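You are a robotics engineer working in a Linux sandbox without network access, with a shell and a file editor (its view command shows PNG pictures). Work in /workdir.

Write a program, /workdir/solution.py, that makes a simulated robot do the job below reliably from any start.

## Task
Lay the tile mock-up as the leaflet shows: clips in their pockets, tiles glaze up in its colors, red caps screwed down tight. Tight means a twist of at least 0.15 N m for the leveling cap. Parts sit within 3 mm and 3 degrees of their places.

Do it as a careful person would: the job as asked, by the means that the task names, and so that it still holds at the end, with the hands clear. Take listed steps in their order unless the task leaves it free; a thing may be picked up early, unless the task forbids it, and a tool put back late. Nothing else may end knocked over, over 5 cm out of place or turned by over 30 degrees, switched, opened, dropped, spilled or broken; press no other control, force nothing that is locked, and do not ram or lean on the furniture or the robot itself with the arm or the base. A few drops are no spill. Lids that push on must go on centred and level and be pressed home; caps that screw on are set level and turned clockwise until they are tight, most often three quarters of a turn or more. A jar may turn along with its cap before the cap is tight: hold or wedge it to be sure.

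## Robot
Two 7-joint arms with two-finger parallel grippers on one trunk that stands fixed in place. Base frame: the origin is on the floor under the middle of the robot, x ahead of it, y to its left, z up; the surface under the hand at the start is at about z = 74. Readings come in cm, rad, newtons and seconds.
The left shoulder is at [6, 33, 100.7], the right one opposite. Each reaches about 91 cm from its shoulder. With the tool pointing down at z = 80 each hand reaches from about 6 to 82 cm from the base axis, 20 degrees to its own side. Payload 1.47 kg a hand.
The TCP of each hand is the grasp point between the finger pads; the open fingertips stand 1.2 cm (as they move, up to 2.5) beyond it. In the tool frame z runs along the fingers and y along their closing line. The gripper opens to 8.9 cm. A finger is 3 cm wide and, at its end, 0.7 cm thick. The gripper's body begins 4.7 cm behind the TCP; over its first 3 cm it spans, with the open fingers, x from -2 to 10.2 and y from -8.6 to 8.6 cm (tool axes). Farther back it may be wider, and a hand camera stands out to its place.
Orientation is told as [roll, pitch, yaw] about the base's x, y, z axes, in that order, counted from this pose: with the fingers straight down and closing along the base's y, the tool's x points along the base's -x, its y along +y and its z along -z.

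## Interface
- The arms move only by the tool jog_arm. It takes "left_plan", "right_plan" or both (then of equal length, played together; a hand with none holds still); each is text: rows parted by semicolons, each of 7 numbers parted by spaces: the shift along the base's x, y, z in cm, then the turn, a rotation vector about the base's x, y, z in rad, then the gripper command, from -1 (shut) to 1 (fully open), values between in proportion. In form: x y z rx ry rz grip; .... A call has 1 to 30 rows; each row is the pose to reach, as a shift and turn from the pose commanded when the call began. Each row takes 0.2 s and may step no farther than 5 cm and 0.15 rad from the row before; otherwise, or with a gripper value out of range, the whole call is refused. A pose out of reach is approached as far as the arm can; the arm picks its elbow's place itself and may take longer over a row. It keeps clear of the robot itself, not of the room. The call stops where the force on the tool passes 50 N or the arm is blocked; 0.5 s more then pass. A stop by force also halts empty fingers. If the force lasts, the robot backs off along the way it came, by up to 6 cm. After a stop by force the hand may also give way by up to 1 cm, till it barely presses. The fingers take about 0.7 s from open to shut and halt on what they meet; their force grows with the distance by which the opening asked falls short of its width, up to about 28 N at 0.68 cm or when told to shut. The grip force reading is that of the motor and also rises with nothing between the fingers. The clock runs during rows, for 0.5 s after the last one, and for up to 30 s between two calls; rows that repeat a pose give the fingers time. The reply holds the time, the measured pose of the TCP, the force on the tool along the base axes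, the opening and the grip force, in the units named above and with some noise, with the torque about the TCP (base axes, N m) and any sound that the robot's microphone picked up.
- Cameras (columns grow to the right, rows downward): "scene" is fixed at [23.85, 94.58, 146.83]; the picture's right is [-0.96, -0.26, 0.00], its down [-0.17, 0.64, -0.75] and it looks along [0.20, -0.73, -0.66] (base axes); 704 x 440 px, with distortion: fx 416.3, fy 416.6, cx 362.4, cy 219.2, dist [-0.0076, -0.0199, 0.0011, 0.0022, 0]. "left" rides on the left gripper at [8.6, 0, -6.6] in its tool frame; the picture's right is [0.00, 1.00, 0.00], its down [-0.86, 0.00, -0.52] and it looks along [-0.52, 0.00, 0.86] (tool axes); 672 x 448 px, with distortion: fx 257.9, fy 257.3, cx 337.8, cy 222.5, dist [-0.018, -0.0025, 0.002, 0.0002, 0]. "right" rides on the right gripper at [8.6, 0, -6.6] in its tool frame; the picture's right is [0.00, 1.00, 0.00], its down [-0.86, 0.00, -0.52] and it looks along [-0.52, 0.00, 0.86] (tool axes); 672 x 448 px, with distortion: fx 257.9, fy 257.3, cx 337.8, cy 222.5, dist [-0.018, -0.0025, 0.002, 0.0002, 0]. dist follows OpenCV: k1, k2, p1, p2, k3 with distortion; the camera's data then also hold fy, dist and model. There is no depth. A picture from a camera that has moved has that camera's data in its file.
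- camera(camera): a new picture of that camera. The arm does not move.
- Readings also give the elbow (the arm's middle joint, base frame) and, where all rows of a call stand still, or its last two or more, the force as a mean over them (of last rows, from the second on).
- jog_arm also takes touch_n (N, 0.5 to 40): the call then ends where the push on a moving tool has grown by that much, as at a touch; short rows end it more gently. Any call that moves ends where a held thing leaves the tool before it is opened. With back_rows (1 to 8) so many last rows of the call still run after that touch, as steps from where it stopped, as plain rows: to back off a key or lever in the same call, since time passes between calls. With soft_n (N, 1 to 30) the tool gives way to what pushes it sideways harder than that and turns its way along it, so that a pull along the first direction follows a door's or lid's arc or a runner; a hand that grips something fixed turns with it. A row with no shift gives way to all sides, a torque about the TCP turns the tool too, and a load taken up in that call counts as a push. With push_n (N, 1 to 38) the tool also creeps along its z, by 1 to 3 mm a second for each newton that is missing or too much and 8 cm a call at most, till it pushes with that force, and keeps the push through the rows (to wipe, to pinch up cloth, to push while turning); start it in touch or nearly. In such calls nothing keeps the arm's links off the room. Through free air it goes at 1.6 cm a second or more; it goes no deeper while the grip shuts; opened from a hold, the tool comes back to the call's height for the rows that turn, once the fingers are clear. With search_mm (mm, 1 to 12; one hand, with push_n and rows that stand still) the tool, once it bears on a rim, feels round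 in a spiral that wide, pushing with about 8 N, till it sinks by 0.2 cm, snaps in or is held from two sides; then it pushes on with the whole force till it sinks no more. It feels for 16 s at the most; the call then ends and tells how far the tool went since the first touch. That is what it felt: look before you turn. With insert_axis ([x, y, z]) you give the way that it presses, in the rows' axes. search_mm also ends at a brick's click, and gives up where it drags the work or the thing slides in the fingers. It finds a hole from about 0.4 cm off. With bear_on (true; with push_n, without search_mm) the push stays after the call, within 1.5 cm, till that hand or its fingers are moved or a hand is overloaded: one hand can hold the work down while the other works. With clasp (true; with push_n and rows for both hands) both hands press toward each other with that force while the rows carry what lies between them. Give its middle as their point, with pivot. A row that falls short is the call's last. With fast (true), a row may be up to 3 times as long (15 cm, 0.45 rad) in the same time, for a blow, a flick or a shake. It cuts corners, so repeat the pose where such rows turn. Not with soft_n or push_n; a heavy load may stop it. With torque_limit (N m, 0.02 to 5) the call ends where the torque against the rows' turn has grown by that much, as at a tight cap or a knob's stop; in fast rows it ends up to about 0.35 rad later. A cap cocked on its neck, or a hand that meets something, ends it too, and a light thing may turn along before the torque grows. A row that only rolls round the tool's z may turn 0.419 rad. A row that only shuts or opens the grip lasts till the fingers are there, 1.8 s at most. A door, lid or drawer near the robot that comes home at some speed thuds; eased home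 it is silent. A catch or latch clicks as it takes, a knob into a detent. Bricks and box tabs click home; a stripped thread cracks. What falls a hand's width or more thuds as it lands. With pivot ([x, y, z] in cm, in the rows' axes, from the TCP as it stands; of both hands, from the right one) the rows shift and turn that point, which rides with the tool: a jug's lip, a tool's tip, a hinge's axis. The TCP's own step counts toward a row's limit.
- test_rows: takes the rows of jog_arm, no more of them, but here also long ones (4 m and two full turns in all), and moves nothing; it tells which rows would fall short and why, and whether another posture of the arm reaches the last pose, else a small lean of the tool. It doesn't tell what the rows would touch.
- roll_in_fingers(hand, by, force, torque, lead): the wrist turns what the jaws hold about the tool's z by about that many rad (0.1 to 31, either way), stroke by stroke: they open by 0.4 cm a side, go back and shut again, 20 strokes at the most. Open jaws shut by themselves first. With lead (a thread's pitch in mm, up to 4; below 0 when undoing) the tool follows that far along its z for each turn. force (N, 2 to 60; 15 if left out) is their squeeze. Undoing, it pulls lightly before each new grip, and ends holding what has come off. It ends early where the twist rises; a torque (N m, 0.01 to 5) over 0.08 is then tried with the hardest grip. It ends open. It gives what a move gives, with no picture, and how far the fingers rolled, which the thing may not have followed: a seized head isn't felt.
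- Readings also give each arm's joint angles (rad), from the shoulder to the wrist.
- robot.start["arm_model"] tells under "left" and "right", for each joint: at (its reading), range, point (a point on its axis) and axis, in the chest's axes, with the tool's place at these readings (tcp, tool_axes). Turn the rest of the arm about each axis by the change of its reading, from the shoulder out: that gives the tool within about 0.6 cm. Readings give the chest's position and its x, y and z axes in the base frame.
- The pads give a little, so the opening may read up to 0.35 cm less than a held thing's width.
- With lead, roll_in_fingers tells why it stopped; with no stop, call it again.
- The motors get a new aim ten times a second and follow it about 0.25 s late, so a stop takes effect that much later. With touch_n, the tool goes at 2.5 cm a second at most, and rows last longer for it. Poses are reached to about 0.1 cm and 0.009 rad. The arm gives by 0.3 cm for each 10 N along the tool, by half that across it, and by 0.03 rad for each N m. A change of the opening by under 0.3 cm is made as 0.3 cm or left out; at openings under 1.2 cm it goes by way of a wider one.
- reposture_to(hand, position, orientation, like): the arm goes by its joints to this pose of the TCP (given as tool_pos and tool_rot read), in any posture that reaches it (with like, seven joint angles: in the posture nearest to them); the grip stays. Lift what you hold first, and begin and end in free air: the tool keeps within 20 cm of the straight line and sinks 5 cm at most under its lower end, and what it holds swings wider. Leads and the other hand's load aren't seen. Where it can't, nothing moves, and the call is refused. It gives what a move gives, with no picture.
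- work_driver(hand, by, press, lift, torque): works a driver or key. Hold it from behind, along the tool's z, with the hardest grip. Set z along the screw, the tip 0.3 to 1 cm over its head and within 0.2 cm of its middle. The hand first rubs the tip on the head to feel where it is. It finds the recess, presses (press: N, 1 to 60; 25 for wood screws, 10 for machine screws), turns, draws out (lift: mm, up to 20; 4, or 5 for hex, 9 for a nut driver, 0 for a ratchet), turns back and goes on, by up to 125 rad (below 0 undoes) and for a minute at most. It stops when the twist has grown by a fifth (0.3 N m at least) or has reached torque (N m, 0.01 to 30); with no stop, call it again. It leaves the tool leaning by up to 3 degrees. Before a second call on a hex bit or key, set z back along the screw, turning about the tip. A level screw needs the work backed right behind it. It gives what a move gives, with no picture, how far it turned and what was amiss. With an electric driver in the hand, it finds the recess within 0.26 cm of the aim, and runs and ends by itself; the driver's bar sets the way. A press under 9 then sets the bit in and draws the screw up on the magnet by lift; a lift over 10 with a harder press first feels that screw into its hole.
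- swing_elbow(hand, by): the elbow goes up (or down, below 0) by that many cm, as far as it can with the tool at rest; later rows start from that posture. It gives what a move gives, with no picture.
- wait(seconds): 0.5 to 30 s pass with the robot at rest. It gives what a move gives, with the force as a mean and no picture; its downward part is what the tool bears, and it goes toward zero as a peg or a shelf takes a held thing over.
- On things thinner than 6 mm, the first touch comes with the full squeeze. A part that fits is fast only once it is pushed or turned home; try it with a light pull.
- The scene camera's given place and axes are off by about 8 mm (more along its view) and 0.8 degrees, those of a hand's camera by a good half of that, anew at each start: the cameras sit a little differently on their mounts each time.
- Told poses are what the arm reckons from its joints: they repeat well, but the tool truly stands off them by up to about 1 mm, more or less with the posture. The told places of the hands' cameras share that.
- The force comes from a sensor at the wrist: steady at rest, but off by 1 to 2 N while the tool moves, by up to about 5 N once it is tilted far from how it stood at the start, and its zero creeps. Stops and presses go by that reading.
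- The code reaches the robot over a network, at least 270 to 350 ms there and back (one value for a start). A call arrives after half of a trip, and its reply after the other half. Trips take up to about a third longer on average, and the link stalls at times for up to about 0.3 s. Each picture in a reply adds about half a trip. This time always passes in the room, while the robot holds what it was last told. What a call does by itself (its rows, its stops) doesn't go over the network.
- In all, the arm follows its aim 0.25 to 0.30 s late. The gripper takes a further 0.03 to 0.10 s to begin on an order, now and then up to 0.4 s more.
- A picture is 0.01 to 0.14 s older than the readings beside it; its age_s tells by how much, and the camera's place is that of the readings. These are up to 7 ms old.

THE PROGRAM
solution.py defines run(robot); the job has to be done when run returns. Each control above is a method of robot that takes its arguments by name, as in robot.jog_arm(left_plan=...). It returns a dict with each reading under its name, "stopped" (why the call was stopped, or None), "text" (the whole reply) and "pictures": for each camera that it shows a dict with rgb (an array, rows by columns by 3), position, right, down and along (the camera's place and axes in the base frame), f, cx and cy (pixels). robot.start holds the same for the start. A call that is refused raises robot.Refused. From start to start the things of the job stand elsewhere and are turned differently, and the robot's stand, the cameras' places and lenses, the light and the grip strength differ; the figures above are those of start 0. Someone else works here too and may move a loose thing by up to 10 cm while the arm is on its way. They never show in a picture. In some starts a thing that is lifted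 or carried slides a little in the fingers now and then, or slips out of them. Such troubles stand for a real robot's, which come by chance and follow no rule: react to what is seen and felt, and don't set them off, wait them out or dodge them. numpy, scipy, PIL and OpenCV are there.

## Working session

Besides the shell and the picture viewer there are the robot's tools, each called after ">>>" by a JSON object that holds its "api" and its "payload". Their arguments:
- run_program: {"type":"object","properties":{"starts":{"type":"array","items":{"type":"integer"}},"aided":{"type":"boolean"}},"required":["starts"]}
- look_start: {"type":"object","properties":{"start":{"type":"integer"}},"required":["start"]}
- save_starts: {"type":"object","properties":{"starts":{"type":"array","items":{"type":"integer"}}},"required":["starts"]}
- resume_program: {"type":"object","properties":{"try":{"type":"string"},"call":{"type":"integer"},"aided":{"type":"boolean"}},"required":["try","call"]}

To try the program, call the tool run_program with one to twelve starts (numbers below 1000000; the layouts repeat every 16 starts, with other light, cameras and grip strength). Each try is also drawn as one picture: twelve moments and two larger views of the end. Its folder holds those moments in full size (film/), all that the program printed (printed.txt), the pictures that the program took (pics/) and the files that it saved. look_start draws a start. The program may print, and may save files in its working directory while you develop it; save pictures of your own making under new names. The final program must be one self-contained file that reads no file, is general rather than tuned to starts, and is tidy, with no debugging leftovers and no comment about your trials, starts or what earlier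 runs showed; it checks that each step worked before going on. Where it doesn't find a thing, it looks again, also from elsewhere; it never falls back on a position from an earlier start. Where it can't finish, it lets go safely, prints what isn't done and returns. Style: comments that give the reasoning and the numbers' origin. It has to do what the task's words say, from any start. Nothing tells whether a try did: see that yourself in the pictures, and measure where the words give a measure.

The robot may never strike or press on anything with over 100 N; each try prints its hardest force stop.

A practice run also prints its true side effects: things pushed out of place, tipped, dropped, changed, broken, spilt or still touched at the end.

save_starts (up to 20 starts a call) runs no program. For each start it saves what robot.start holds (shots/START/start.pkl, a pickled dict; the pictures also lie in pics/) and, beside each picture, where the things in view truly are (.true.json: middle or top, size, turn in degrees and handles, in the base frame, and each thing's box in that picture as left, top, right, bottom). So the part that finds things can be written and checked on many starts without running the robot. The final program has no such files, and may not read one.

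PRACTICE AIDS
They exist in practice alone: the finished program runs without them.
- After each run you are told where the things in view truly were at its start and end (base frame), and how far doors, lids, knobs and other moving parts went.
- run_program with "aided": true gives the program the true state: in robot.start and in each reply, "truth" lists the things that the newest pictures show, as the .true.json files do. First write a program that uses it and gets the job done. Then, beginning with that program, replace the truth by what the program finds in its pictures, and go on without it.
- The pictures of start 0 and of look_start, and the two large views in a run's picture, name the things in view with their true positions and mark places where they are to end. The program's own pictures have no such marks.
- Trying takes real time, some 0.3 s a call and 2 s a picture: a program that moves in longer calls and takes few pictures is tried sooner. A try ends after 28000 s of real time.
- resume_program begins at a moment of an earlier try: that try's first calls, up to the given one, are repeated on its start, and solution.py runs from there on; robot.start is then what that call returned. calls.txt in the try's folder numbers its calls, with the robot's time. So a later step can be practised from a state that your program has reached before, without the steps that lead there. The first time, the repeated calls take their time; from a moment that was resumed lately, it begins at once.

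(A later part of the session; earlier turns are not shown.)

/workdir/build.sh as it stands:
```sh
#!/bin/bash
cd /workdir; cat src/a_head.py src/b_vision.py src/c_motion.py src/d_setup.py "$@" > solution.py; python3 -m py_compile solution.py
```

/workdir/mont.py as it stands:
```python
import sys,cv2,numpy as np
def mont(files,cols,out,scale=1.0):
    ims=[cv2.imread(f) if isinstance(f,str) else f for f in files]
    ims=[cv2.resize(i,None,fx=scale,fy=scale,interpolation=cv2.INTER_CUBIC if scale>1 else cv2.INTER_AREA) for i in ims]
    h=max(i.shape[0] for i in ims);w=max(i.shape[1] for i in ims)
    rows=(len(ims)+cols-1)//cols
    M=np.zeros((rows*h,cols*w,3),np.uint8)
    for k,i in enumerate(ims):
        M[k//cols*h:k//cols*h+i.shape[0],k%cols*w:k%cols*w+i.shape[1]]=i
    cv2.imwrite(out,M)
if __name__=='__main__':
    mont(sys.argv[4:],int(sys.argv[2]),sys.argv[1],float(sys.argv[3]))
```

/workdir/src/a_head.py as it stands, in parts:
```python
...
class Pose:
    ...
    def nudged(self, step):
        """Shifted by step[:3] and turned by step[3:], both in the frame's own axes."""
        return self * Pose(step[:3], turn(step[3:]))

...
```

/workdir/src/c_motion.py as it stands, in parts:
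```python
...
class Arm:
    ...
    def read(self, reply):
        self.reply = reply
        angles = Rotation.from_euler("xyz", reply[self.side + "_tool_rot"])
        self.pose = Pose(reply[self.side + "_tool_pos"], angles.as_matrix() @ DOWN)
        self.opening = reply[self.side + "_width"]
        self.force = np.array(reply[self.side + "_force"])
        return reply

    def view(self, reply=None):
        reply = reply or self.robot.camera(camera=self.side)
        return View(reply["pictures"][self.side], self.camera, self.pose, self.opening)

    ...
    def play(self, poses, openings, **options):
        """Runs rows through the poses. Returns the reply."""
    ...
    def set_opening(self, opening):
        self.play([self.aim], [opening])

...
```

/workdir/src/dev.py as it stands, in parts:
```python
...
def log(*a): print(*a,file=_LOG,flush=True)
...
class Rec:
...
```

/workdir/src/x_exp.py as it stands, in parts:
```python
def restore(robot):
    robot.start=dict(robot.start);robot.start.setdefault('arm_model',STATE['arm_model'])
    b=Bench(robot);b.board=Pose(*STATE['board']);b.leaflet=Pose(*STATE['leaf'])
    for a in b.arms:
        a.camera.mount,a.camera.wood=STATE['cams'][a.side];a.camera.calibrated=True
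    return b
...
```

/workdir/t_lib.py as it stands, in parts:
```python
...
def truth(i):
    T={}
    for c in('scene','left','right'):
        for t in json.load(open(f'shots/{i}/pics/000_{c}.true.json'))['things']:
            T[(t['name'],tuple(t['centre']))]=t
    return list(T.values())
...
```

```bash
cd /workdir && cat runs/011_start6/log.txt | grep -v camera | cut -c1-230; python3 mont.py v/a.png 4 0.7 $(ls runs/011_start6/pics/*.png | tail -21| sed -n '2p;4p;6,8p;10p;12,21p')
```

```text
  #1 114s jog_ r  [61.63, -36.5, 82.23] [0.005, 0.253, -2.11] F [-0.5, 0.4, 0.2] M [-0.03, -0.07, -0.01] w 8.88 el 124 q7 -1.087  
fit (61.82 -36.12 74.02 y149.5 t0.0) 0.6891891891891891 51 [0.014 0.014 0.    0.    0.    0.006]
  #3 116s jog_ r  [61.63, -36.56, 78.71] [0.005, 0.249, -2.1] F [-0.3, 0.0, 0.1] M [-0.01, -0.06, -0.01] w 8.88 el 123 q7 -1.082  
  #4 117s jog_ r  [61.62, -36.56, 76.26] [0.005, 0.251, -2.101] F [-0.1, 0.0, 0.0] M [0.01, -0.04, 0.01] w 8.88 el 122 q7 -1.072  
  #5 119s jog_ r  [61.58, -36.53, 76.22] [0.005, 0.25, -2.101] F [-0.4, -0.1, 0.1] M [0.01, -0.05, 0.0] w 7.28 el 122 q7 -1.072  
hold [-0.09 -0.01  2.25] [ 0.193 -0.2   -1.564]
  #7 120s jog_ r  [61.61, -36.58, 82.21] [0.002, 0.251, -2.103] F [-0.5, 0.1, -1.0] M [-0.01, -0.08, -0.02] w 7.28 el 124 q7 -1.1  
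  #8 122s wait r {'seconds': 0.5} [61.62, -36.57, 82.18] [0.002, 0.251, -2.103] F [-0.6, 0.1, -1.1] M [-0.01, -0.09, -0.02] w 7.28 el 124 q7 -1.1  
inhand [-0.1  -0.03  2.38] [ 0.18  -0.209 -1.572] 0.9795918367346939 48 [0.021 0.03  0.043 0.009 0.013 0.008]
spare 4.07264384021677
  #10 125s jog_ r  [68.0, 3.07, 83.68] [0.009, 0.253, -3.116] F [0.1, -0.3, -0.4] M [0.03, 0.0, 0.02] w 7.28 el 116 q7 0.73  
inhand [-0.35 -0.1   2.39] [ 0.188 -0.215 -1.564] 1.0 49 [0.024 0.035 0.051 0.01  0.012 0.007]
inhand [-0.19 -0.02  2.24] [ 0.168 -0.192 -1.564] 0.9166666666666666 44 [0.044 0.015 0.019 0.005 0.012 0.008]
board (59.78 14.53 75.47 y-88.6 t0.0) 0.9714285714285714 204 [0.013 0.015 0.013 0.    0.    0.001]
goal (68.15 3.12 77.69 y-178.6 t13.1)
  #12 128s jog_ r  [68.18, 3.09, 81.78] [0.016, 0.234, -3.11] F [-0.3, 0.5, -1.0] M [-0.06, -0.06, -0.01] w 7.28 el 115 q7 0.719  
  #14 130s jog_ r {'touch_n': 5} [68.19, 3.02, 78.68] [0.018, 0.234, -3.11] F [-0.2, 0.5, -0.4] M [-0.06, -0.02, -0.02] w 7.28 el 114 q7 0.731  
  #16 134s jog_ r {'touch_n': 4} [68.19, 3.06, 78.02] [0.016, 0.234, -3.109] F [-1.5, -0.6, 0.5] M [0.04, -0.06, 0.02] w 7.28 el 113 q7 0.733 STOP 
dz [ 0.04088271 -0.0623739   0.33215169]
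  #18 135s jog_ r  [68.2, 3.07, 78.02] [0.015, 0.235, -3.117] F [-0.3, 0.3, 0.3] M [-0.03, -0.04, -0.02] w 8.08 el 113 q7 0.742  
  #20 137s jog_ r  [68.18, 3.03, 83.99] [0.015, 0.234, -3.117] F [0.3, 0.1, -0.1] M [-0.02, 0.03, -0.02] w 8.08 el 116 q7 0.712  
on board (11.65 8.27 -0.00 y-0.9 t4.3) 0.9864864864864865 [0.016 0.033 0.064 0.014 0.022 0.009]
  #22 142s jog_ r  [35.94, -42.0, 98.13] [0.004, -0.004, 2.353] F [-0.4, 0.9, 0.1] M [-0.11, -0.06, 0.0] w 8.08 el 128 q7 0.555  
  #23 144s jog_ l  [49.49, 37.76, 82.76] [-0.002, -0.003, 3.072] F [0.3, 0.1, -0.1] M [-0.03, 0.04, 0.0] w 7.0 el 124 q7 -0.764  
fit (49.51 37.74 74.07 y176.1 t0.0) 0.7936507936507936 100 [0.012 0.008 0.    0.    0.    0.002]
  #25 145s jog_ l  [49.47, 37.85, 79.27] [-0.002, 0.0, 3.072] F [-0.1, 0.1, -0.2] M [-0.01, -0.02, 0.0] w 7.0 el 123 q7 -0.812  
  #26 146s jog_ l  [49.53, 37.73, 76.76] [-0.002, 0.0, 3.072] F [0.1, 0.0, 0.0] M [0.0, 0.0, 0.01] w 7.0 el 122 q7 -0.845  
  #27 148s jog_ l  [49.52, 37.74, 76.78] [-0.002, 0.0, 3.072] F [0.5, 0.5, 0.1] M [-0.05, -0.12, 0.03] w 5.0 el 122 q7 -0.845  
hold [-0.01  0.    2.71] [ 0.002 -0.     0.001]
  #29 150s jog_ l  [49.42, 37.76, 82.73] [-0.002, 0.0, 3.072] F [0.1, 0.4, -1.6] M [-0.06, -0.02, -0.01] w 5.0 el 124 q7 -0.763  
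  #30 151s wait l {'seconds': 0.5} [49.46, 37.77, 82.78] [-0.002, 0.0, 3.072] F [0.0, -0.1, -1.8] M [0.0, -0.01, 0.0] w 5.0 el 124 q7 -0.763  
inhand [-0.01  0.03  2.84] [-0.01  -0.005 -0.001] 0.9693877551020408 95 [0.008 0.007 0.014 0.014 0.002 0.001]
spare 7.86765885885174
  #32 155s jog_ l  [62.69, 6.87, 84.2] [-0.009, 0.002, 1.601] F [-0.1, -0.2, -1.5] M [0.01, -0.02, 0.01] w 5.0 el 118 q7 -1.471  
inhand [-0.01  0.05  2.9 ] [-0.005 -0.003  0.002] 0.979381443298969 95 [0.008 0.007 0.015 0.012 0.002 0.001]
inhand [0.03 0.01 2.73] [0.001 0.016 0.009] 0.6804123711340206 66 [0.009 0.014 0.019 0.008 0.003 0.002]
board (59.69 14.53 75.44 y-88.3 t0.0) 0.8564356435643564 173 [0.008 0.011 0.01  0.    0.    0.001]
goal (62.52 6.85 78.17 y91.2 t0.9)
  #34 157s jog_ l  [62.54, 6.84, 82.23] [-0.004, -0.014, 1.595] F [0.2, 0.0, -1.6] M [-0.01, 0.02, 0.0] w 5.0 el 117 q7 -1.471  
  #36 160s jog_ l {'touch_n': 5} [62.47, 6.93, 79.13] [0.0, -0.014, 1.595] F [-0.3, 0.1, -1.5] M [-0.03, -0.04, 0.0] w 5.0 el 116 q7 -1.496  
  #38 163s jog_ l {'touch_n': 4} [62.55, 6.85, 78.45] [-0.003, -0.013, 1.595] F [-0.8, 0.2, 0.2] M [-0.02, -0.08, 0.02] w 5.0 el 116 q7 -1.497 STOP 
dz [0.0265786  0.00444845 0.28270751]
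  #40 165s jog_ l  [62.56, 6.83, 78.52] [-0.005, -0.013, 1.595] F [-0.5, 0.0, 2.2] M [-0.03, -0.07, 0.0] w 5.76 el 116 q7 -1.497  
  #42 167s jog_ l  [62.49, 6.9, 84.42] [-0.003, -0.013, 1.595] F [-0.1, -0.2, -0.2] M [0.01, -0.01, 0.0] w 5.76 el 118 q7 -1.457  
on board (7.73 2.64 -0.20 y-0.0 t0.4) 0.9920634920634921 [0.013 0.014 0.033 0.021 0.005 0.002]
  #44 170s jog_ l  [35.92, 42.09, 98.05] [-0.002, -0.002, 2.429] F [-0.1, 0.1, 0.1] M [-0.01, -0.02, 0.01] w 5.76 el 125 q7 -1.415  
  #45 174s jog_ r  [57.01, -20.94, 83.55] [0.003, -0.002, 3.138] F [0.1, -0.3, -0.2] M [0.06, 0.02, 0.0] w 5.48 el 126 q7 0.272  
fit (57.28 -20.81 74.04 y-0.0 t0.0) 0.7272727272727273 64 [0.013 0.015 0.    0.    0.    0.   ]
  #47 176s jog_ r  [57.26, -20.76, 79.93] [0.003, -0.003, 3.136] F [-0.1, 0.3, -0.4] M [-0.03, -0.02, 0.0] w 5.48 el 125 q7 0.283  
  #48 177s jog_ r  [57.27, -20.76, 77.43] [0.003, -0.003, 3.138] F [-0.5, 0.3, -0.1] M [-0.02, -0.08, 0.01] w 5.48 el 124 q7 0.288  
  #49 179s jog_ r  [57.25, -20.78, 77.46] [0.003, -0.002, 3.138] F [-0.2, 0.2, -0.1] M [-0.01, -0.03, 0.01] w 2.88 el 124 q7 0.288  
hold [0.03 0.02 3.42] [-3.000e-03 -5.000e-03 -3.138e+00]
  #51 181s jog_ r  [57.21, -20.87, 83.43] [0.003, -0.003, 3.138] F [-0.2, 0.3, -0.7] M [-0.03, -0.05, -0.01] w 2.88 el 126 q7 0.272  
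  #52 182s wait r {'seconds': 0.5} [57.25, -20.85, 83.45] [0.003, -0.002, 3.138] F [-0.2, 0.3, -0.4] M [-0.02, -0.04, 0.0] w 2.88 el 126 q7 0.272  
inhand [ 0.1  -0.13  3.36] [-0.028 -0.084 -3.137] 0.5909090909090909 39 [0.039 0.032 0.033 0.018 0.012 0.   ]
  #54 185s jog_ r  [65.49, 3.15, 84.22] [0.002, -0.002, 2.686] F [0.0, 0.7, -0.7] M [-0.06, -0.01, 0.01] w 2.88 el 113 q7 1.021  
inhand [ 0.13 -0.06  3.23] [-1.000e-03  4.000e-03 -3.138e+00] 0.375 24 [0.081 0.071 0.042 0.074 0.054 0.   ]
board (59.84 14.56 75.46 y-88.6 t0.0) 1.0 202 [0.013 0.015 0.013 0.    0.    0.001]
goal (65.61 3.14 82.38 y153.9 t0.0)
  #56 187s jog_ r  [65.63, 3.11, 82.88] [-0.002, 0.0, 2.686] F [-0.4, 0.4, -0.1] M [-0.05, -0.07, 0.02] w 2.88 el 112 q7 1.021  
  #58 191s jog_ r {'touch_n': 4} [65.62, 3.04, 80.74] [-0.002, 0.0, 2.686] F [-0.1, -0.3, 0.1] M [-0.01, -0.05, 0.0] w 2.88 el 112 q7 1.019 STOP 
dz [ 0.00933062 -0.09700649 -1.64102894]
```

View /workdir/v/a.png

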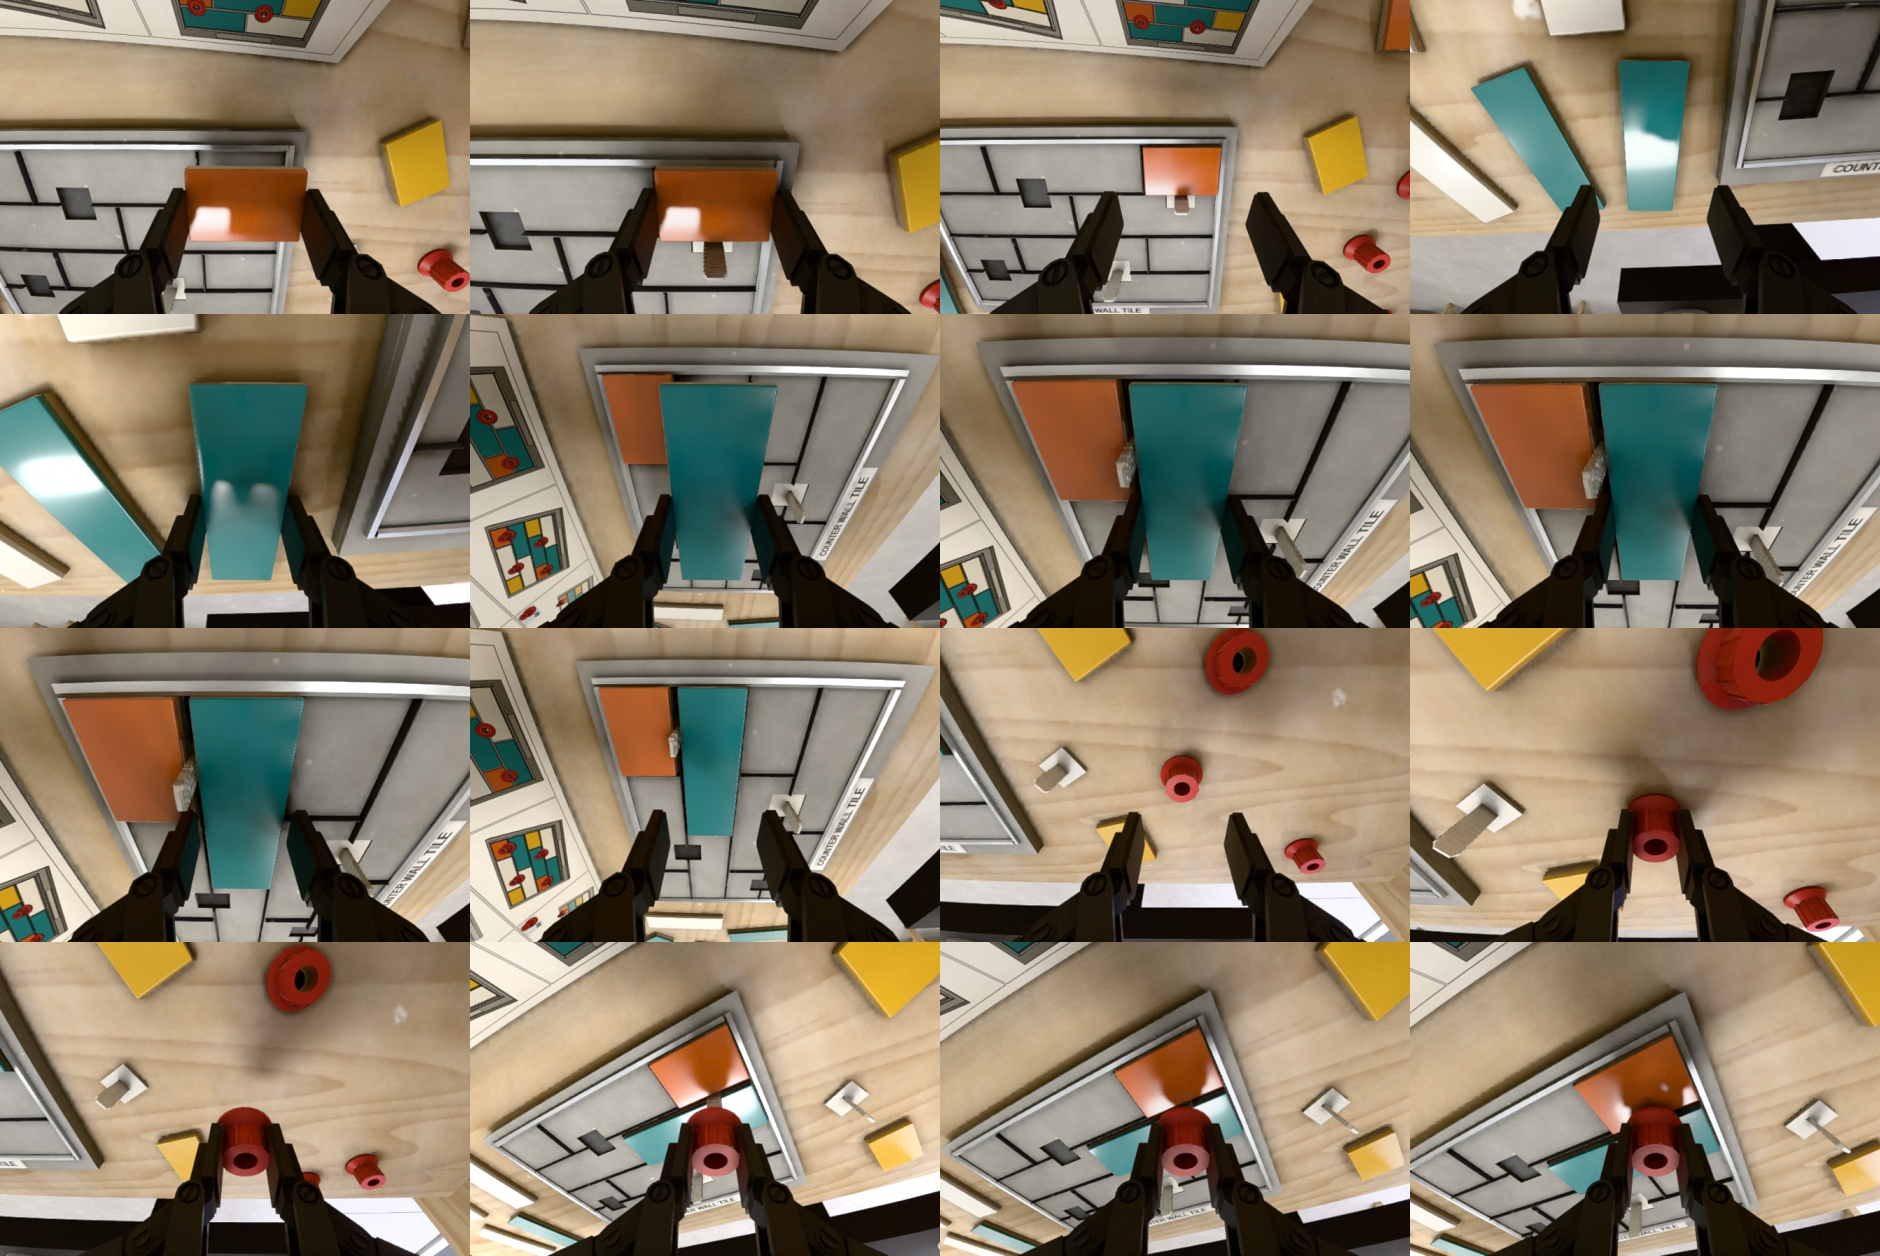

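```bash
cd /workdir && grep -h -A12 '"wall tile"' shots/6/pics/000_scene.true.json | tr -d ' \n' | cut -c1-400; echo; python3 -c "
from t_lib import *
print({t['name']:t['size'] for t in truth(6)})"; tail -1 runs/011_start6/calls.txt
cat > src/x_e3.py <<'E'
def run(robot):
    robot=Rec(robot);b=restore(robot);L,R=b.arms
    try:
        R.asked_opening=0
        R.play([R.aim]*4,[0]*4,push_n=4)
        for k in range(4):
            rows=[R.aim.nudged((0,0,0,0,0,.2*i)) for i in range(1,3)]
            R.play(rows+[rows[-1]]*2,[0]*4,push_n=4,torque_limit=.15)
        R.view()
        for k in range(6):
            r=R.read(robot.roll_in_fingers(hand='right',by=6.0,force=15,torque=.2,lead=2.5));log(r['text'].split('chest axes')[1]);R.view()
    except Exception: log(_tb.format_exc());print('FAILED')
E
./build.sh src/dev.py src/x_state.py src/x_exp.py src/x_e3.py
```

```text
{"time_s":0.0,"things":[{"name":"mock-upboard","centre":[59.3,14.7,74.9],"size":[34.0,26.2,1.8],"yaw":-88.0,"tilt":0,"foot_top_z":[74.0,75.8],"box":[260,129,417,265]},{"name":"halftile","centre":[47.7,-14.3,74.5],"size":[7.2,5.0,1.0],"yaw":16.0,"tilt":0,"foot_top_z":[74.0,75.0],"box":[339,282,377,320]},{"name":"walltile","centre":[62.9,61.2,74.5],"size":[15.0,5.0,1.0],"yaw":-100.0,"tilt":0,"foot_t

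{'mock-up board': [34.0, 26.2, 1.8], 'half tile': [7.2, 5.0, 1.0], 'wall tile': [15.0, 5.0, 1.0], 'leveling clip': [3.0, 3.4, 3.9], 'leveling cap': [4.2, 4.0, 2.7]}
127 191.4 s camera
```

>>> {"api": "resume_program", "payload": {"try": "011_start6", "call": 127}}

```text
start 6: the program ran to its end; ended at 327 s after 18 calls; force stops 0; side effects: none; picture: runs/012_start6/film.png
truly, at the start (base frame, cm): mock-up board middle [59.3, 14.7, 74.9], turned -88.0 degrees; half tile middle [47.7, -14.3, 74.5], turned 16.0 degrees; wall tile middle [62.9, 61.2, 74.5], turned -100.0 degrees; half tile middle [82.9, -18.0, 74.5], turned 97.0 degrees; wall tile middle [66.5, 41.4, 74.5], turned -1.0 degrees; wall tile middle [49.5, 47.4, 74.5], turned 12.0 degrees; half tile middle [61.9, -36.1, 74.5], turned 149.0 degrees; wall tile middle [49.6, 37.7, 74.5], turned -4.0 degrees; half tile middle [69.7, -13.4, 74.5], turned -152.0 degrees; wall tile middle [76.5, 55.8, 74.5], turned -133.0 degrees; wall tile middle [49.0, 58.9, 74.5], turned 21.0 degrees; leveling clip middle [58.0, -9.3, 75.9], turned 32.0 degrees; leveling clip middle [76.1, -21.9, 75.9], turned 144.0 degrees; leveling clip middle [49.8, -24.2, 75.9], turned 25.0 degrees; leveling clip middle [46.3, -7.3, 75.9], turned -177.0 degrees; leveling cap middle [42.3, -30.1, 75.3], turned -12.0 degrees
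truly, at the end (base frame, cm): mock-up board middle [59.2, 14.6, 74.9], turned -89.0 degrees; half tile middle [47.7, -14.3, 74.5], turned 16.0 degrees; wall tile middle [62.9, 61.2, 74.5], turned -100.0 degrees; half tile middle [82.9, -18.0, 74.5], turned 97.0 degrees; wall tile middle [66.5, 41.4, 74.5], turned -1.0 degrees; wall tile middle [49.5, 47.4, 74.5], turned 12.0 degrees; half tile middle [68.3, 3.3, 75.9], turned 92.0 degrees; wall tile middle [62.6, 6.8, 75.9], turned -88.0 degrees; half tile middle [69.7, -13.4, 74.5], turned -152.0 degrees; wall tile middle [76.5, 55.8, 74.5], turned -133.0 degrees; wall tile middle [49.0, 58.9, 74.5], turned 21.0 degrees; leveling clip middle [58.0, -9.3, 75.9], turned 32.0 degrees; leveling clip middle [76.1, -21.9, 75.9], turned 144.0 degrees; leveling clip middle [65.6, 3.1, 77.0], turned 90.0 degrees; leveling clip middle [54.4, 10.5, 76.9], turned -89.0 degrees; leveling cap middle [42.3, -30.1, 75.3], turned -12.0 degrees
```

```bash
cd /workdir && cat runs/012_start6/log.txt | grep -v camera | cut -c1-420; python3 mont.py v/a.png 3 0.9 $(ls runs/012_start6/pics/*.png | tail -7| sed -n '1,5p;7p')
```

```text
  #1 193s jog_ r {'push_n': 4} [65.62, 3.08, 80.71] [0.0, 0.002, 2.685] F [-0.4, -1.5, 3.5] M [-0.07, 0.0, 0.0] w 2.88 el 112 q7 1.021  
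  #2 195s jog_ r {'push_n': 4, 'torque_limit': 0.15} [65.63, 3.07, 80.69] [0.0, 0.002, 2.285] F [-0.6, -1.2, 3.7] M [-0.11, 0.01, 0.02] w 2.88 el 112 q7 1.395  
  #3 196s jog_ r {'push_n': 4, 'torque_limit': 0.15} [65.67, 3.05, 80.68] [0.0, 0.002, 1.884] F [-1.2, -1.7, 4.2] M [-0.17, 0.07, 0.03] w 2.88 el 112 q7 1.768  
  #4 198s jog_ r {'push_n': 4, 'torque_limit': 0.15} [65.64, 3.04, 80.67] [0.002, -0.002, 1.483] F [-0.6, -2.2, 3.3] M [-0.16, 0.05, 0.03] w 2.88 el 112 q7 2.14  
  #5 200s jog_ r {'push_n': 4, 'torque_limit': 0.15} [65.63, 3.09, 80.64] [0.002, 0.003, 1.085] F [-2.4, -2.3, 4.4] M [-0.17, 0.13, 0.02] w 2.88 el 111 q7 2.517  
  #7 227s roll r {'by': 6.0, 'force': 15, 'torque': 0.2, 'lead': 2.5} [65.51, 3.14, 80.33] [-0.002, 0.003, 1.367] F [-0.2, 0.5, -0.5] M [-0.07, -0.04, 0.01] w 4.4 el 112 q7 2.239  {'fingers rolled': 6.004, 'strokes': 3}
: [[1.0, 0.0, 0.0], [0.0, 1.0, 0.0], [0.0, 0.0, 1.0]]
fingers rolled: 6.004
strokes: 3
  #9 255s roll r {'by': 6.0, 'force': 15, 'torque': 0.2, 'lead': 2.5} [65.54, 3.13, 80.14] [-0.005, 0.005, 1.647] F [0.1, 0.6, -0.1] M [-0.08, 0.0, 0.0] w 4.36 el 112 q7 1.97  {'fingers rolled': 6.004, 'strokes': 3}
: [[1.0, 0.0, 0.0], [0.0, 1.0, 0.0], [0.0, 0.0, 1.0]]
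fingers rolled: 6.004
strokes: 3
  #11 290s roll r {'by': 6.0, 'force': 15, 'torque': 0.2, 'lead': 2.5} [65.6, 3.05, 80.02] [0.002, 0.014, -3.093] F [0.1, 0.7, -0.3] M [-0.09, 0.01, -0.01] w 4.36 el 112 q7 0.527 STOP {'fingers rolled': 5.236, 'strokes': 4}
: [[1.0, 0.0, 0.0], [0.0, 1.0, 0.0], [0.0, 0.0, 1.0]]
fingers rolled: 5.236
strokes: 4
stopped: the twist at the wrist rose to the torque asked for
  #13 302s roll r {'by': 6.0, 'force': 15, 'torque': 0.2, 'lead': 2.5} [65.63, 3.05, 80.02] [0.0, 0.016, 3.131] F [0.1, 0.3, -0.1] M [-0.04, 0.01, 0.0] w 4.28 el 112 q7 0.579 STOP {'fingers rolled': 0.035, 'strokes': 2}
: [[1.0, 0.0, 0.0], [0.0, 1.0, 0.0], [0.0, 0.0, 1.0]]
fingers rolled: 0.035
strokes: 2
stopped: the twist at the wrist rose to the torque asked for
  #15 314s roll r {'by': 6.0, 'force': 15, 'torque': 0.2, 'lead': 2.5} [65.62, 3.05, 80.03] [0.0, 0.016, 3.049] F [-0.1, 0.3, -0.5] M [-0.04, -0.03, -0.02] w 4.36 el 112 q7 0.658 STOP {'fingers rolled': 0.035, 'strokes': 2}
: [[1.0, 0.0, 0.0], [0.0, 1.0, 0.0], [0.0, 0.0, 1.0]]
fingers rolled: 0.035
strokes: 2
stopped: the twist at the wrist rose to the torque asked for
  #17 327s roll r {'by': 6.0, 'force': 15, 'torque': 0.2, 'lead': 2.5} [65.64, 3.04, 80.05] [-0.002, 0.016, 2.819] F [0.1, 0.6, -0.6] M [-0.07, -0.01, 0.0] w 4.28 el 112 q7 0.873 STOP {'fingers rolled': 0.035, 'strokes': 2}
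: [[1.0, 0.0, 0.0], [0.0, 1.0, 0.0], [0.0, 0.0, 1.0]]
fingers rolled: 0.035
strokes: 2
stopped: the twist at the wrist rose to the torque asked for
```

View /workdir/v/a.png

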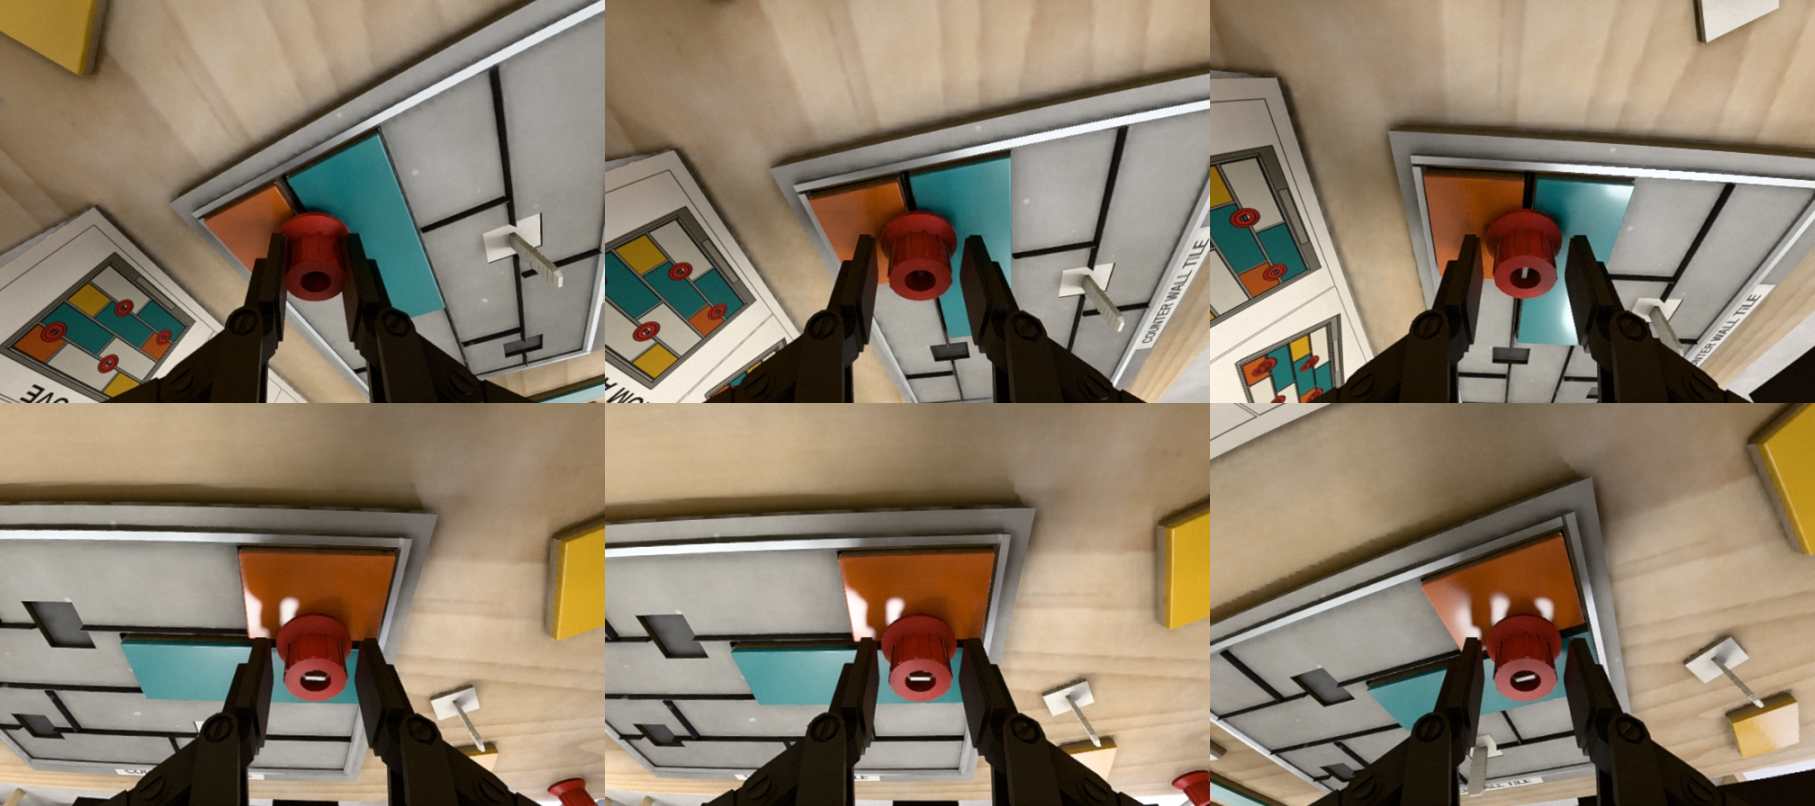

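```bash
cd /workdir
tail -9 runs/012_start6/calls.txt
cat > src/x_e3.py <<'E'
def run(robot):
    robot=Rec(robot);b=restore(robot);L,R=b.arms
    try:
        R.set_opening(0);R.play([R.aim]*3,[0]*3)
        for k in range(12):
            rows=[R.aim.nudged((0,0,0,0,0,.02))]
            R.play(rows*4,[0]*4)
        R.set_opening(4.4)
        for tq in (.3,.4,.5,.6,.8,1.0):
            r=R.read(robot.roll_in_fingers(hand='right',by=1.0,force=15,torque=tq,lead=2.5));log(r['text'].split('chest axes')[1])
        R.view()
    except Exception: log(_tb.format_exc());print('FAILED')
E
./build.sh src/dev.py src/x_state.py src/x_exp.py src/x_e3.py
```

```text
137 255.0 s camera
138 289.9 s roll_in_fingers
139 290.2 s camera
140 301.9 s roll_in_fingers
141 302.2 s camera
142 314.2 s roll_in_fingers
143 314.5 s camera
144 326.6 s roll_in_fingers
145 326.9 s camera
```

>>> {"api": "resume_program", "payload": {"try": "012_start6", "call": 138}}

```text
start 6: the program ran to its end; ended at 396 s after 22 calls; force stops 0; side effects: none; picture: runs/013_start6/film.png
truly, at the start (base frame, cm): mock-up board middle [59.3, 14.7, 74.9], turned -88.0 degrees; half tile middle [47.7, -14.3, 74.5], turned 16.0 degrees; wall tile middle [62.9, 61.2, 74.5], turned -100.0 degrees; half tile middle [82.9, -18.0, 74.5], turned 97.0 degrees; wall tile middle [66.5, 41.4, 74.5], turned -1.0 degrees; wall tile middle [49.5, 47.4, 74.5], turned 12.0 degrees; half tile middle [61.9, -36.1, 74.5], turned 149.0 degrees; wall tile middle [49.6, 37.7, 74.5], turned -4.0 degrees; half tile middle [69.7, -13.4, 74.5], turned -152.0 degrees; wall tile middle [76.5, 55.8, 74.5], turned -133.0 degrees; wall tile middle [49.0, 58.9, 74.5], turned 21.0 degrees; leveling clip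 middle [58.0, -9.3, 75.9], turned 32.0 degrees; leveling clip middle [76.1, -21.9, 75.9], turned 144.0 degrees; leveling clip middle [49.8, -24.2, 75.9], turned 25.0 degrees; leveling clip middle [46.3, -7.3, 75.9], turned -177.0 degrees; leveling cap middle [42.3, -30.1, 75.3], turned -12.0 degrees
truly, at the end (base frame, cm): mock-up board middle [59.2, 14.6, 74.9], turned -89.0 degrees; half tile middle [47.7, -14.3, 74.5], turned 16.0 degrees; wall tile middle [62.9, 61.2, 74.5], turned -100.0 degrees; half tile middle [82.9, -18.0, 74.5], turned 97.0 degrees; wall tile middle [66.5, 41.4, 74.5], turned -1.0 degrees; wall tile middle [49.5, 47.4, 74.5], turned 12.0 degrees; half tile middle [68.3, 3.2, 75.9], turned 90.0 degrees; wall tile middle [62.6, 6.9, 75.9], turned -89.0 degrees; half tile middle [69.7, -13.4, 74.5], turned -152.0 degrees; wall tile middle [76.5, 55.8, 74.5], turned -133.0 degrees; wall tile middle [49.0, 58.9, 74.5], turned 21.0 degrees; leveling clip middle [58.0, -9.3, 75.9], turned 32.0 degrees; leveling clip middle [76.1, -21.9, 75.9], turned 144.0 degrees; leveling clip middle [65.5, 3.1, 77.0], turned 89.0 degrees; leveling clip middle [54.4, 10.5, 76.9], turned -89.0 degrees; leveling cap middle [42.3, -30.1, 75.3], turned -12.0 degrees
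```

```bash
cd /workdir && cat runs/013_start6/log.txt | grep -v camera | cut -c1-300
```

```text
  #1 291s jog_ r  [65.58, 3.02, 79.98] [0.002, 0.014, -3.093] F [-0.1, 0.6, -0.1] M [-0.13, -0.01, -0.01] w 2.88 el 112 q7 0.527  
  #2 293s jog_ r  [65.57, 3.02, 79.98] [0.002, 0.014, -3.093] F [-0.5, 0.3, 0.6] M [-0.21, 0.0, -0.03] w 2.88 el 112 q7 0.527  
  #3 294s jog_ r  [65.57, 3.03, 79.98] [0.002, 0.014, -3.109] F [-0.8, 0.7, -0.1] M [-0.23, -0.05, 0.14] w 2.88 el 112 q7 0.541  
  #4 296s jog_ r  [65.57, 3.02, 79.98] [0.002, 0.014, -3.124] F [0.0, 0.5, -0.4] M [-0.03, -0.02, 0.26] w 2.88 el 112 q7 0.555  
  #5 298s jog_ r  [65.57, 3.03, 79.98] [0.002, 0.014, 3.14] F [0.0, 0.1, -0.4] M [-0.04, 0.01, 0.26] w 2.88 el 112 q7 0.574  
  #6 299s jog_ r  [65.56, 3.03, 79.98] [0.002, 0.014, 3.121] F [0.1, 0.5, -0.1] M [-0.12, 0.01, 0.29] w 2.88 el 112 q7 0.592  
  #7 301s jog_ r  [65.56, 3.02, 79.98] [0.002, 0.014, 3.098] F [0.4, 0.4, -0.1] M [-0.04, 0.0, 0.29] w 2.88 el 112 q7 0.613  
  #8 302s jog_ r  [65.56, 3.02, 79.98] [0.0, 0.014, 3.079] F [0.0, 0.5, 0.1] M [-0.15, -0.02, 0.31] w 2.88 el 112 q7 0.63  
  #9 304s jog_ r  [65.56, 3.02, 79.98] [0.0, 0.014, 3.06] F [0.4, 0.9, -0.1] M [-0.21, -0.02, 0.29] w 2.88 el 112 q7 0.648  
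  #10 306s jog_ r  [65.56, 3.02, 79.98] [0.0, 0.012, 3.04] F [-0.7, -0.1, 0.9] M [-0.15, 0.03, 0.21] w 2.88 el 112 q7 0.667  
  #11 307s jog_ r  [65.56, 3.02, 79.97] [0.0, 0.012, 3.018] F [-0.1, 0.1, 0.2] M [0.04, -0.03, 0.26] w 2.88 el 112 q7 0.688  
  #12 309s jog_ r  [65.56, 3.02, 79.97] [0.0, 0.012, 2.997] F [-0.6, -0.3, 0.4] M [0.04, 0.0, 0.19] w 2.88 el 112 q7 0.707  
  #13 311s jog_ r  [65.56, 3.02, 79.97] [0.0, 0.012, 2.976] F [-0.2, 0.4, 0.2] M [-0.21, -0.06, 0.22] w 2.88 el 112 q7 0.726  
  #14 312s jog_ r  [65.55, 3.02, 79.97] [0.0, 0.012, 2.955] F [-0.2, 0.0, 0.2] M [0.04, 0.0, 0.19] w 2.88 el 112 q7 0.745  
  #15 313s jog_ r  [65.56, 3.03, 79.97] [0.0, 0.012, 2.944] F [0.0, 0.6, -0.1] M [-0.08, -0.01, -0.01] w 4.4 el 112 q7 0.754  
  #16 326s roll r {'by': 1.0, 'force': 15, 'torque': 0.3, 'lead': 2.5} [65.55, 3.03, 79.99] [-0.005, 0.012, 2.637] F [0.1, 0.6, -0.3] M [-0.09, 0.0, 0.0] w 4.4 el 112 q7 1.04 STOP {'fingers rolled': 0.192, 'strokes': 2}
: [[1.0, 0.0, 0.0], [0.0, 1.0, 0.0], [0.0, 0.0, 1.0]]
fingers rolled: 0.192
strokes: 2
stopped: the twist at the wrist rose to the torque asked for
  #17 337s roll r {'by': 1.0, 'force': 15, 'torque': 0.4, 'lead': 2.5} [65.56, 3.02, 79.98] [-0.003, 0.016, 2.564] F [-0.1, 0.5, 0.2] M [-0.06, -0.03, 0.0] w 4.2 el 112 q7 1.11 STOP {'fingers rolled': 0.035, 'strokes': 2}
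: [[1.0, 0.0, 0.0], [0.0, 1.0, 0.0], [0.0, 0.0, 1.0]]
fingers rolled: 0.035
strokes: 2
stopped: the twist at the wrist rose to the torque asked for
  #18 352s roll r {'by': 1.0, 'force': 15, 'torque': 0.5, 'lead': 2.5} [65.54, 3.04, 79.99] [-0.012, 0.0, 1.545] F [0.0, 0.5, -0.1] M [-0.07, 0.0, 0.02] w 4.2 el 112 q7 2.059  {'fingers rolled': 0.995, 'strokes': 2}
: [[1.0, 0.0, 0.0], [0.0, 1.0, 0.0], [0.0, 0.0, 1.0]]
fingers rolled: 0.995
strokes: 2
  #19 367s roll r {'by': 1.0, 'force': 15, 'torque': 0.6, 'lead': 2.5} [65.55, 2.99, 79.94] [-0.009, 0.009, 1.609] F [-0.1, 0.7, 0.4] M [-0.09, -0.03, 0.0] w 4.28 el 112 q7 2.002  {'fingers rolled': 0.995, 'strokes': 2}
: [[1.0, 0.0, 0.0], [0.0, 1.0, 0.0], [0.0, 0.0, 1.0]]
fingers rolled: 0.995
strokes: 2
  #20 381s roll r {'by': 1.0, 'force': 15, 'torque': 0.8, 'lead': 2.5} [65.56, 3.04, 79.96] [0.0, 0.012, 1.677] F [-0.1, 0.6, 0.0] M [-0.09, -0.02, 0.01] w 4.4 el 111 q7 1.943  {'fingers rolled': 0.995, 'strokes': 2}
: [[1.0, 0.0, 0.0], [0.0, 1.0, 0.0], [0.0, 0.0, 1.0]]
fingers rolled: 0.995
strokes: 2
  #21 396s roll r {'by': 1.0, 'force': 15, 'torque': 1.0, 'lead': 2.5} [65.53, 3.13, 79.99] [0.0, 0.015, 1.747] F [0.1, 0.5, 0.1] M [-0.05, 0.0, 0.01] w 4.36 el 111 q7 1.881  {'fingers rolled': 0.995, 'strokes': 2}
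: [[1.0, 0.0, 0.0], [0.0, 1.0, 0.0], [0.0, 0.0, 1.0]]
fingers rolled: 0.995
strokes: 2
```

```bash
cd /workdir && cat > src/x_e3.py <<'E'
def run(robot):
    robot=Rec(robot);b=restore(robot);L,R=b.arms
    try:
        R.set_opening(0);R.play([R.aim]*3,[0]*3)
        for d in [-.015]*6+[-.05]*8+[.05]*16+[-.03]*6:
            rows=[R.aim.nudged((0,0,0,0,0,d))]
            R.play(rows*3,[0]*3)
        R.set_opening(4.4)
    except Exception: log(_tb.format_exc());print('FAILED')
E
./build.sh src/dev.py src/x_state.py src/x_exp.py src/x_e3.py
```

```text
(no output)
```

>>> {"api": "resume_program", "payload": {"try": "012_start6", "call": 138}}

```text
start 6: the program ran to its end; ended at 345 s after 39 calls; force stops 0; side effects: none; picture: runs/014_start6/film.png
truly, at the start (base frame, cm): mock-up board middle [59.3, 14.7, 74.9], turned -88.0 degrees; half tile middle [47.7, -14.3, 74.5], turned 16.0 degrees; wall tile middle [62.9, 61.2, 74.5], turned -100.0 degrees; half tile middle [82.9, -18.0, 74.5], turned 97.0 degrees; wall tile middle [66.5, 41.4, 74.5], turned -1.0 degrees; wall tile middle [49.5, 47.4, 74.5], turned 12.0 degrees; half tile middle [61.9, -36.1, 74.5], turned 149.0 degrees; wall tile middle [49.6, 37.7, 74.5], turned -4.0 degrees; half tile middle [69.7, -13.4, 74.5], turned -152.0 degrees; wall tile middle [76.5, 55.8, 74.5], turned -133.0 degrees; wall tile middle [49.0, 58.9, 74.5], turned 21.0 degrees; leveling clip middle [58.0, -9.3, 75.9], turned 32.0 degrees; leveling clip middle [76.1, -21.9, 75.9], turned 144.0 degrees; leveling clip middle [49.8, -24.2, 75.9], turned 25.0 degrees; leveling clip middle [46.3, -7.3, 75.9], turned -177.0 degrees; leveling cap middle [42.3, -30.1, 75.3], turned -12.0 degrees
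truly, at the end (base frame, cm): mock-up board middle [59.2, 14.6, 74.9], turned -89.0 degrees; half tile middle [47.7, -14.3, 74.5], turned 16.0 degrees; wall tile middle [62.9, 61.2, 74.5], turned -100.0 degrees; half tile middle [82.9, -18.0, 74.5], turned 97.0 degrees; wall tile middle [66.5, 41.4, 74.5], turned -1.0 degrees; wall tile middle [49.5, 47.4, 74.5], turned 12.0 degrees; half tile middle [68.3, 3.2, 75.9], turned 92.0 degrees; wall tile middle [62.7, 6.9, 75.9], turned -88.0 degrees; half tile middle [69.7, -13.4, 74.5], turned -152.0 degrees; wall tile middle [76.5, 55.8, 74.5], turned -133.0 degrees; wall tile middle [49.0, 58.9, 74.5], turned 21.0 degrees; leveling clip middle [58.0, -9.3, 75.9], turned 32.0 degrees; leveling clip middle [76.1, -21.9, 75.9], turned 144.0 degrees; leveling clip middle [65.6, 3.1, 77.0], turned 90.0 degrees; leveling cap middle [42.3, -30.1, 75.3], turned -12.0 degrees; leveling cap middle [66.5, -24.6, 75.3], turned -84.0 degrees
```

```bash
cd /workdir && cat runs/014_start6/log.txt | sed -E 's/.*\] (\[[^]]*\]) F (.*) w .*q7/\1 \2/' 
```

```text
[0.002, 0.014, -3.093] [-0.1, 0.6, -0.1] M [-0.1, 0.02, -0.03] 0.527  
[0.002, 0.014, -3.093] [-0.3, -0.1, 0.4] M [-0.08, 0.03, -0.06] 0.527  
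[0.002, 0.014, -3.082] [0.6, 1.0, -0.4] M [-0.06, -0.01, -0.21] 0.517  
[0.002, 0.016, -3.068] [1.1, 1.2, -0.2] M [-0.14, 0.01, -0.14] 0.503  
[0.002, 0.016, -3.053] [-0.5, 0.0, 0.7] M [-0.09, 0.04, -0.18] 0.489  
[0.002, 0.016, -3.039] [0.9, 1.4, 0.1] M [-0.07, -0.03, -0.13] 0.476  
[0.002, 0.016, -3.023] [0.4, 1.0, 0.1] M [-0.21, -0.02, -0.1] 0.463  
[0.002, 0.017, -3.009] [-0.5, 0.2, 0.4] M [-0.13, 0.0, -0.16] 0.449  
[0.002, 0.017, -2.958] [-0.4, 0.0, 0.4] M [-0.16, 0.04, -0.04] 0.401  
[0.005, 0.014, -2.911] [-0.9, 0.3, 0.3] M [-0.07, 0.05, -0.27] 0.358  
[0.005, 0.014, -2.859] [-0.2, 0.9, 0.2] M [-0.11, 0.0, -0.21] 0.309  
[0.005, 0.014, -2.808] [0.5, 0.9, -0.4] M [-0.09, 0.02, -0.13] 0.26  
[0.005, 0.014, -2.752] [-0.1, 0.2, -0.3] M [-0.03, -0.04, -0.08] 0.209  
[0.005, 0.014, -2.705] [-0.4, 0.2, -0.1] M [-0.02, -0.08, -0.06] 0.164  
[0.005, 0.014, -2.655] [-0.1, 0.1, 0.3] M [0.0, -0.01, -0.01] 0.117  
[0.005, 0.014, -2.604] [0.2, 0.6, -0.1] M [-0.07, 0.03, -0.01] 0.07  
[0.005, 0.014, -2.649] [-0.8, 0.2, 0.0] M [-0.07, -0.04, 0.01] 0.112  
[0.005, 0.014, -2.702] [0.5, 1.0, 0.1] M [-0.1, 0.0, 0.03] 0.161  
[0.005, 0.014, -2.747] [0.4, 0.5, 0.0] M [-0.06, -0.01, 0.09] 0.202  
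[0.005, 0.014, -2.796] [0.2, 0.7, -0.2] M [-0.08, 0.01, 0.12] 0.25  
[0.005, 0.014, -2.848] [0.5, 1.2, -0.3] M [-0.16, -0.01, 0.24] 0.298  
[0.005, 0.014, -2.894] [1.1, 1.3, 0.1] M [-0.17, -0.06, 0.3] 0.34  
[0.006, 0.014, -2.941] [0.5, 0.8, 0.1] M [0.02, -0.07, 0.36] 0.384  
[0.005, 0.014, -2.99] [0.6, 0.6, -0.2] M [-0.2, 0.05, 0.42] 0.429  
[0.005, 0.014, -3.037] [1.5, 1.1, -0.6] M [-0.04, -0.02, 0.51] 0.475  
[0.004, 0.012, -3.087] [0.4, -0.1, 0.2] M [0.12, -0.05, 0.55] 0.52  
[0.003, 0.012, -3.14] [0.4, 0.8, -0.3] M [0.01, -0.1, 0.44] 0.571  
[0.002, 0.012, 3.095] [1.1, 1.0, 0.0] M [-0.02, -0.04, 0.43] 0.614  
[0.001, 0.01, 3.044] [1.2, 1.0, -0.2] M [-0.05, -0.02, 0.4] 0.661  
[0.002, 0.011, 2.993] [0.4, 0.6, -0.1] M [-0.12, 0.01, 0.38] 0.709  
[0.0, 0.01, 2.943] [-0.4, -0.3, 0.2] M [0.02, 0.0, 0.24] 0.756  
[0.0, 0.01, 2.887] [0.3, 1.0, -0.2] M [-0.07, -0.07, 0.28] 0.808  
[0.0, 0.011, 2.908] [0.8, 0.9, -0.1] M [-0.15, -0.03, -0.14] 0.787  
[0.0, 0.01, 2.929] [0.1, 0.6, -0.1] M [-0.05, -0.01, -0.25] 0.768  
[0.0, 0.01, 2.964] [-0.1, 0.7, -0.3] M [-0.09, -0.05, -0.21] 0.735  
[0.0, 0.011, 2.993] [0.2, 0.7, 0.1] M [-0.09, 0.0, -0.19] 0.707  
[0.0, 0.012, 3.025] [0.6, 1.1, 0.0] M [-0.14, 0.02, -0.17] 0.679  
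[0.0, 0.012, 3.058] [0.6, 1.2, -0.3] M [-0.12, -0.01, -0.17] 0.649  
[0.0, 0.012, 3.058] [0.2, 0.8, -0.4] M [-0.12, 0.01, 0.0] 0.648  
```

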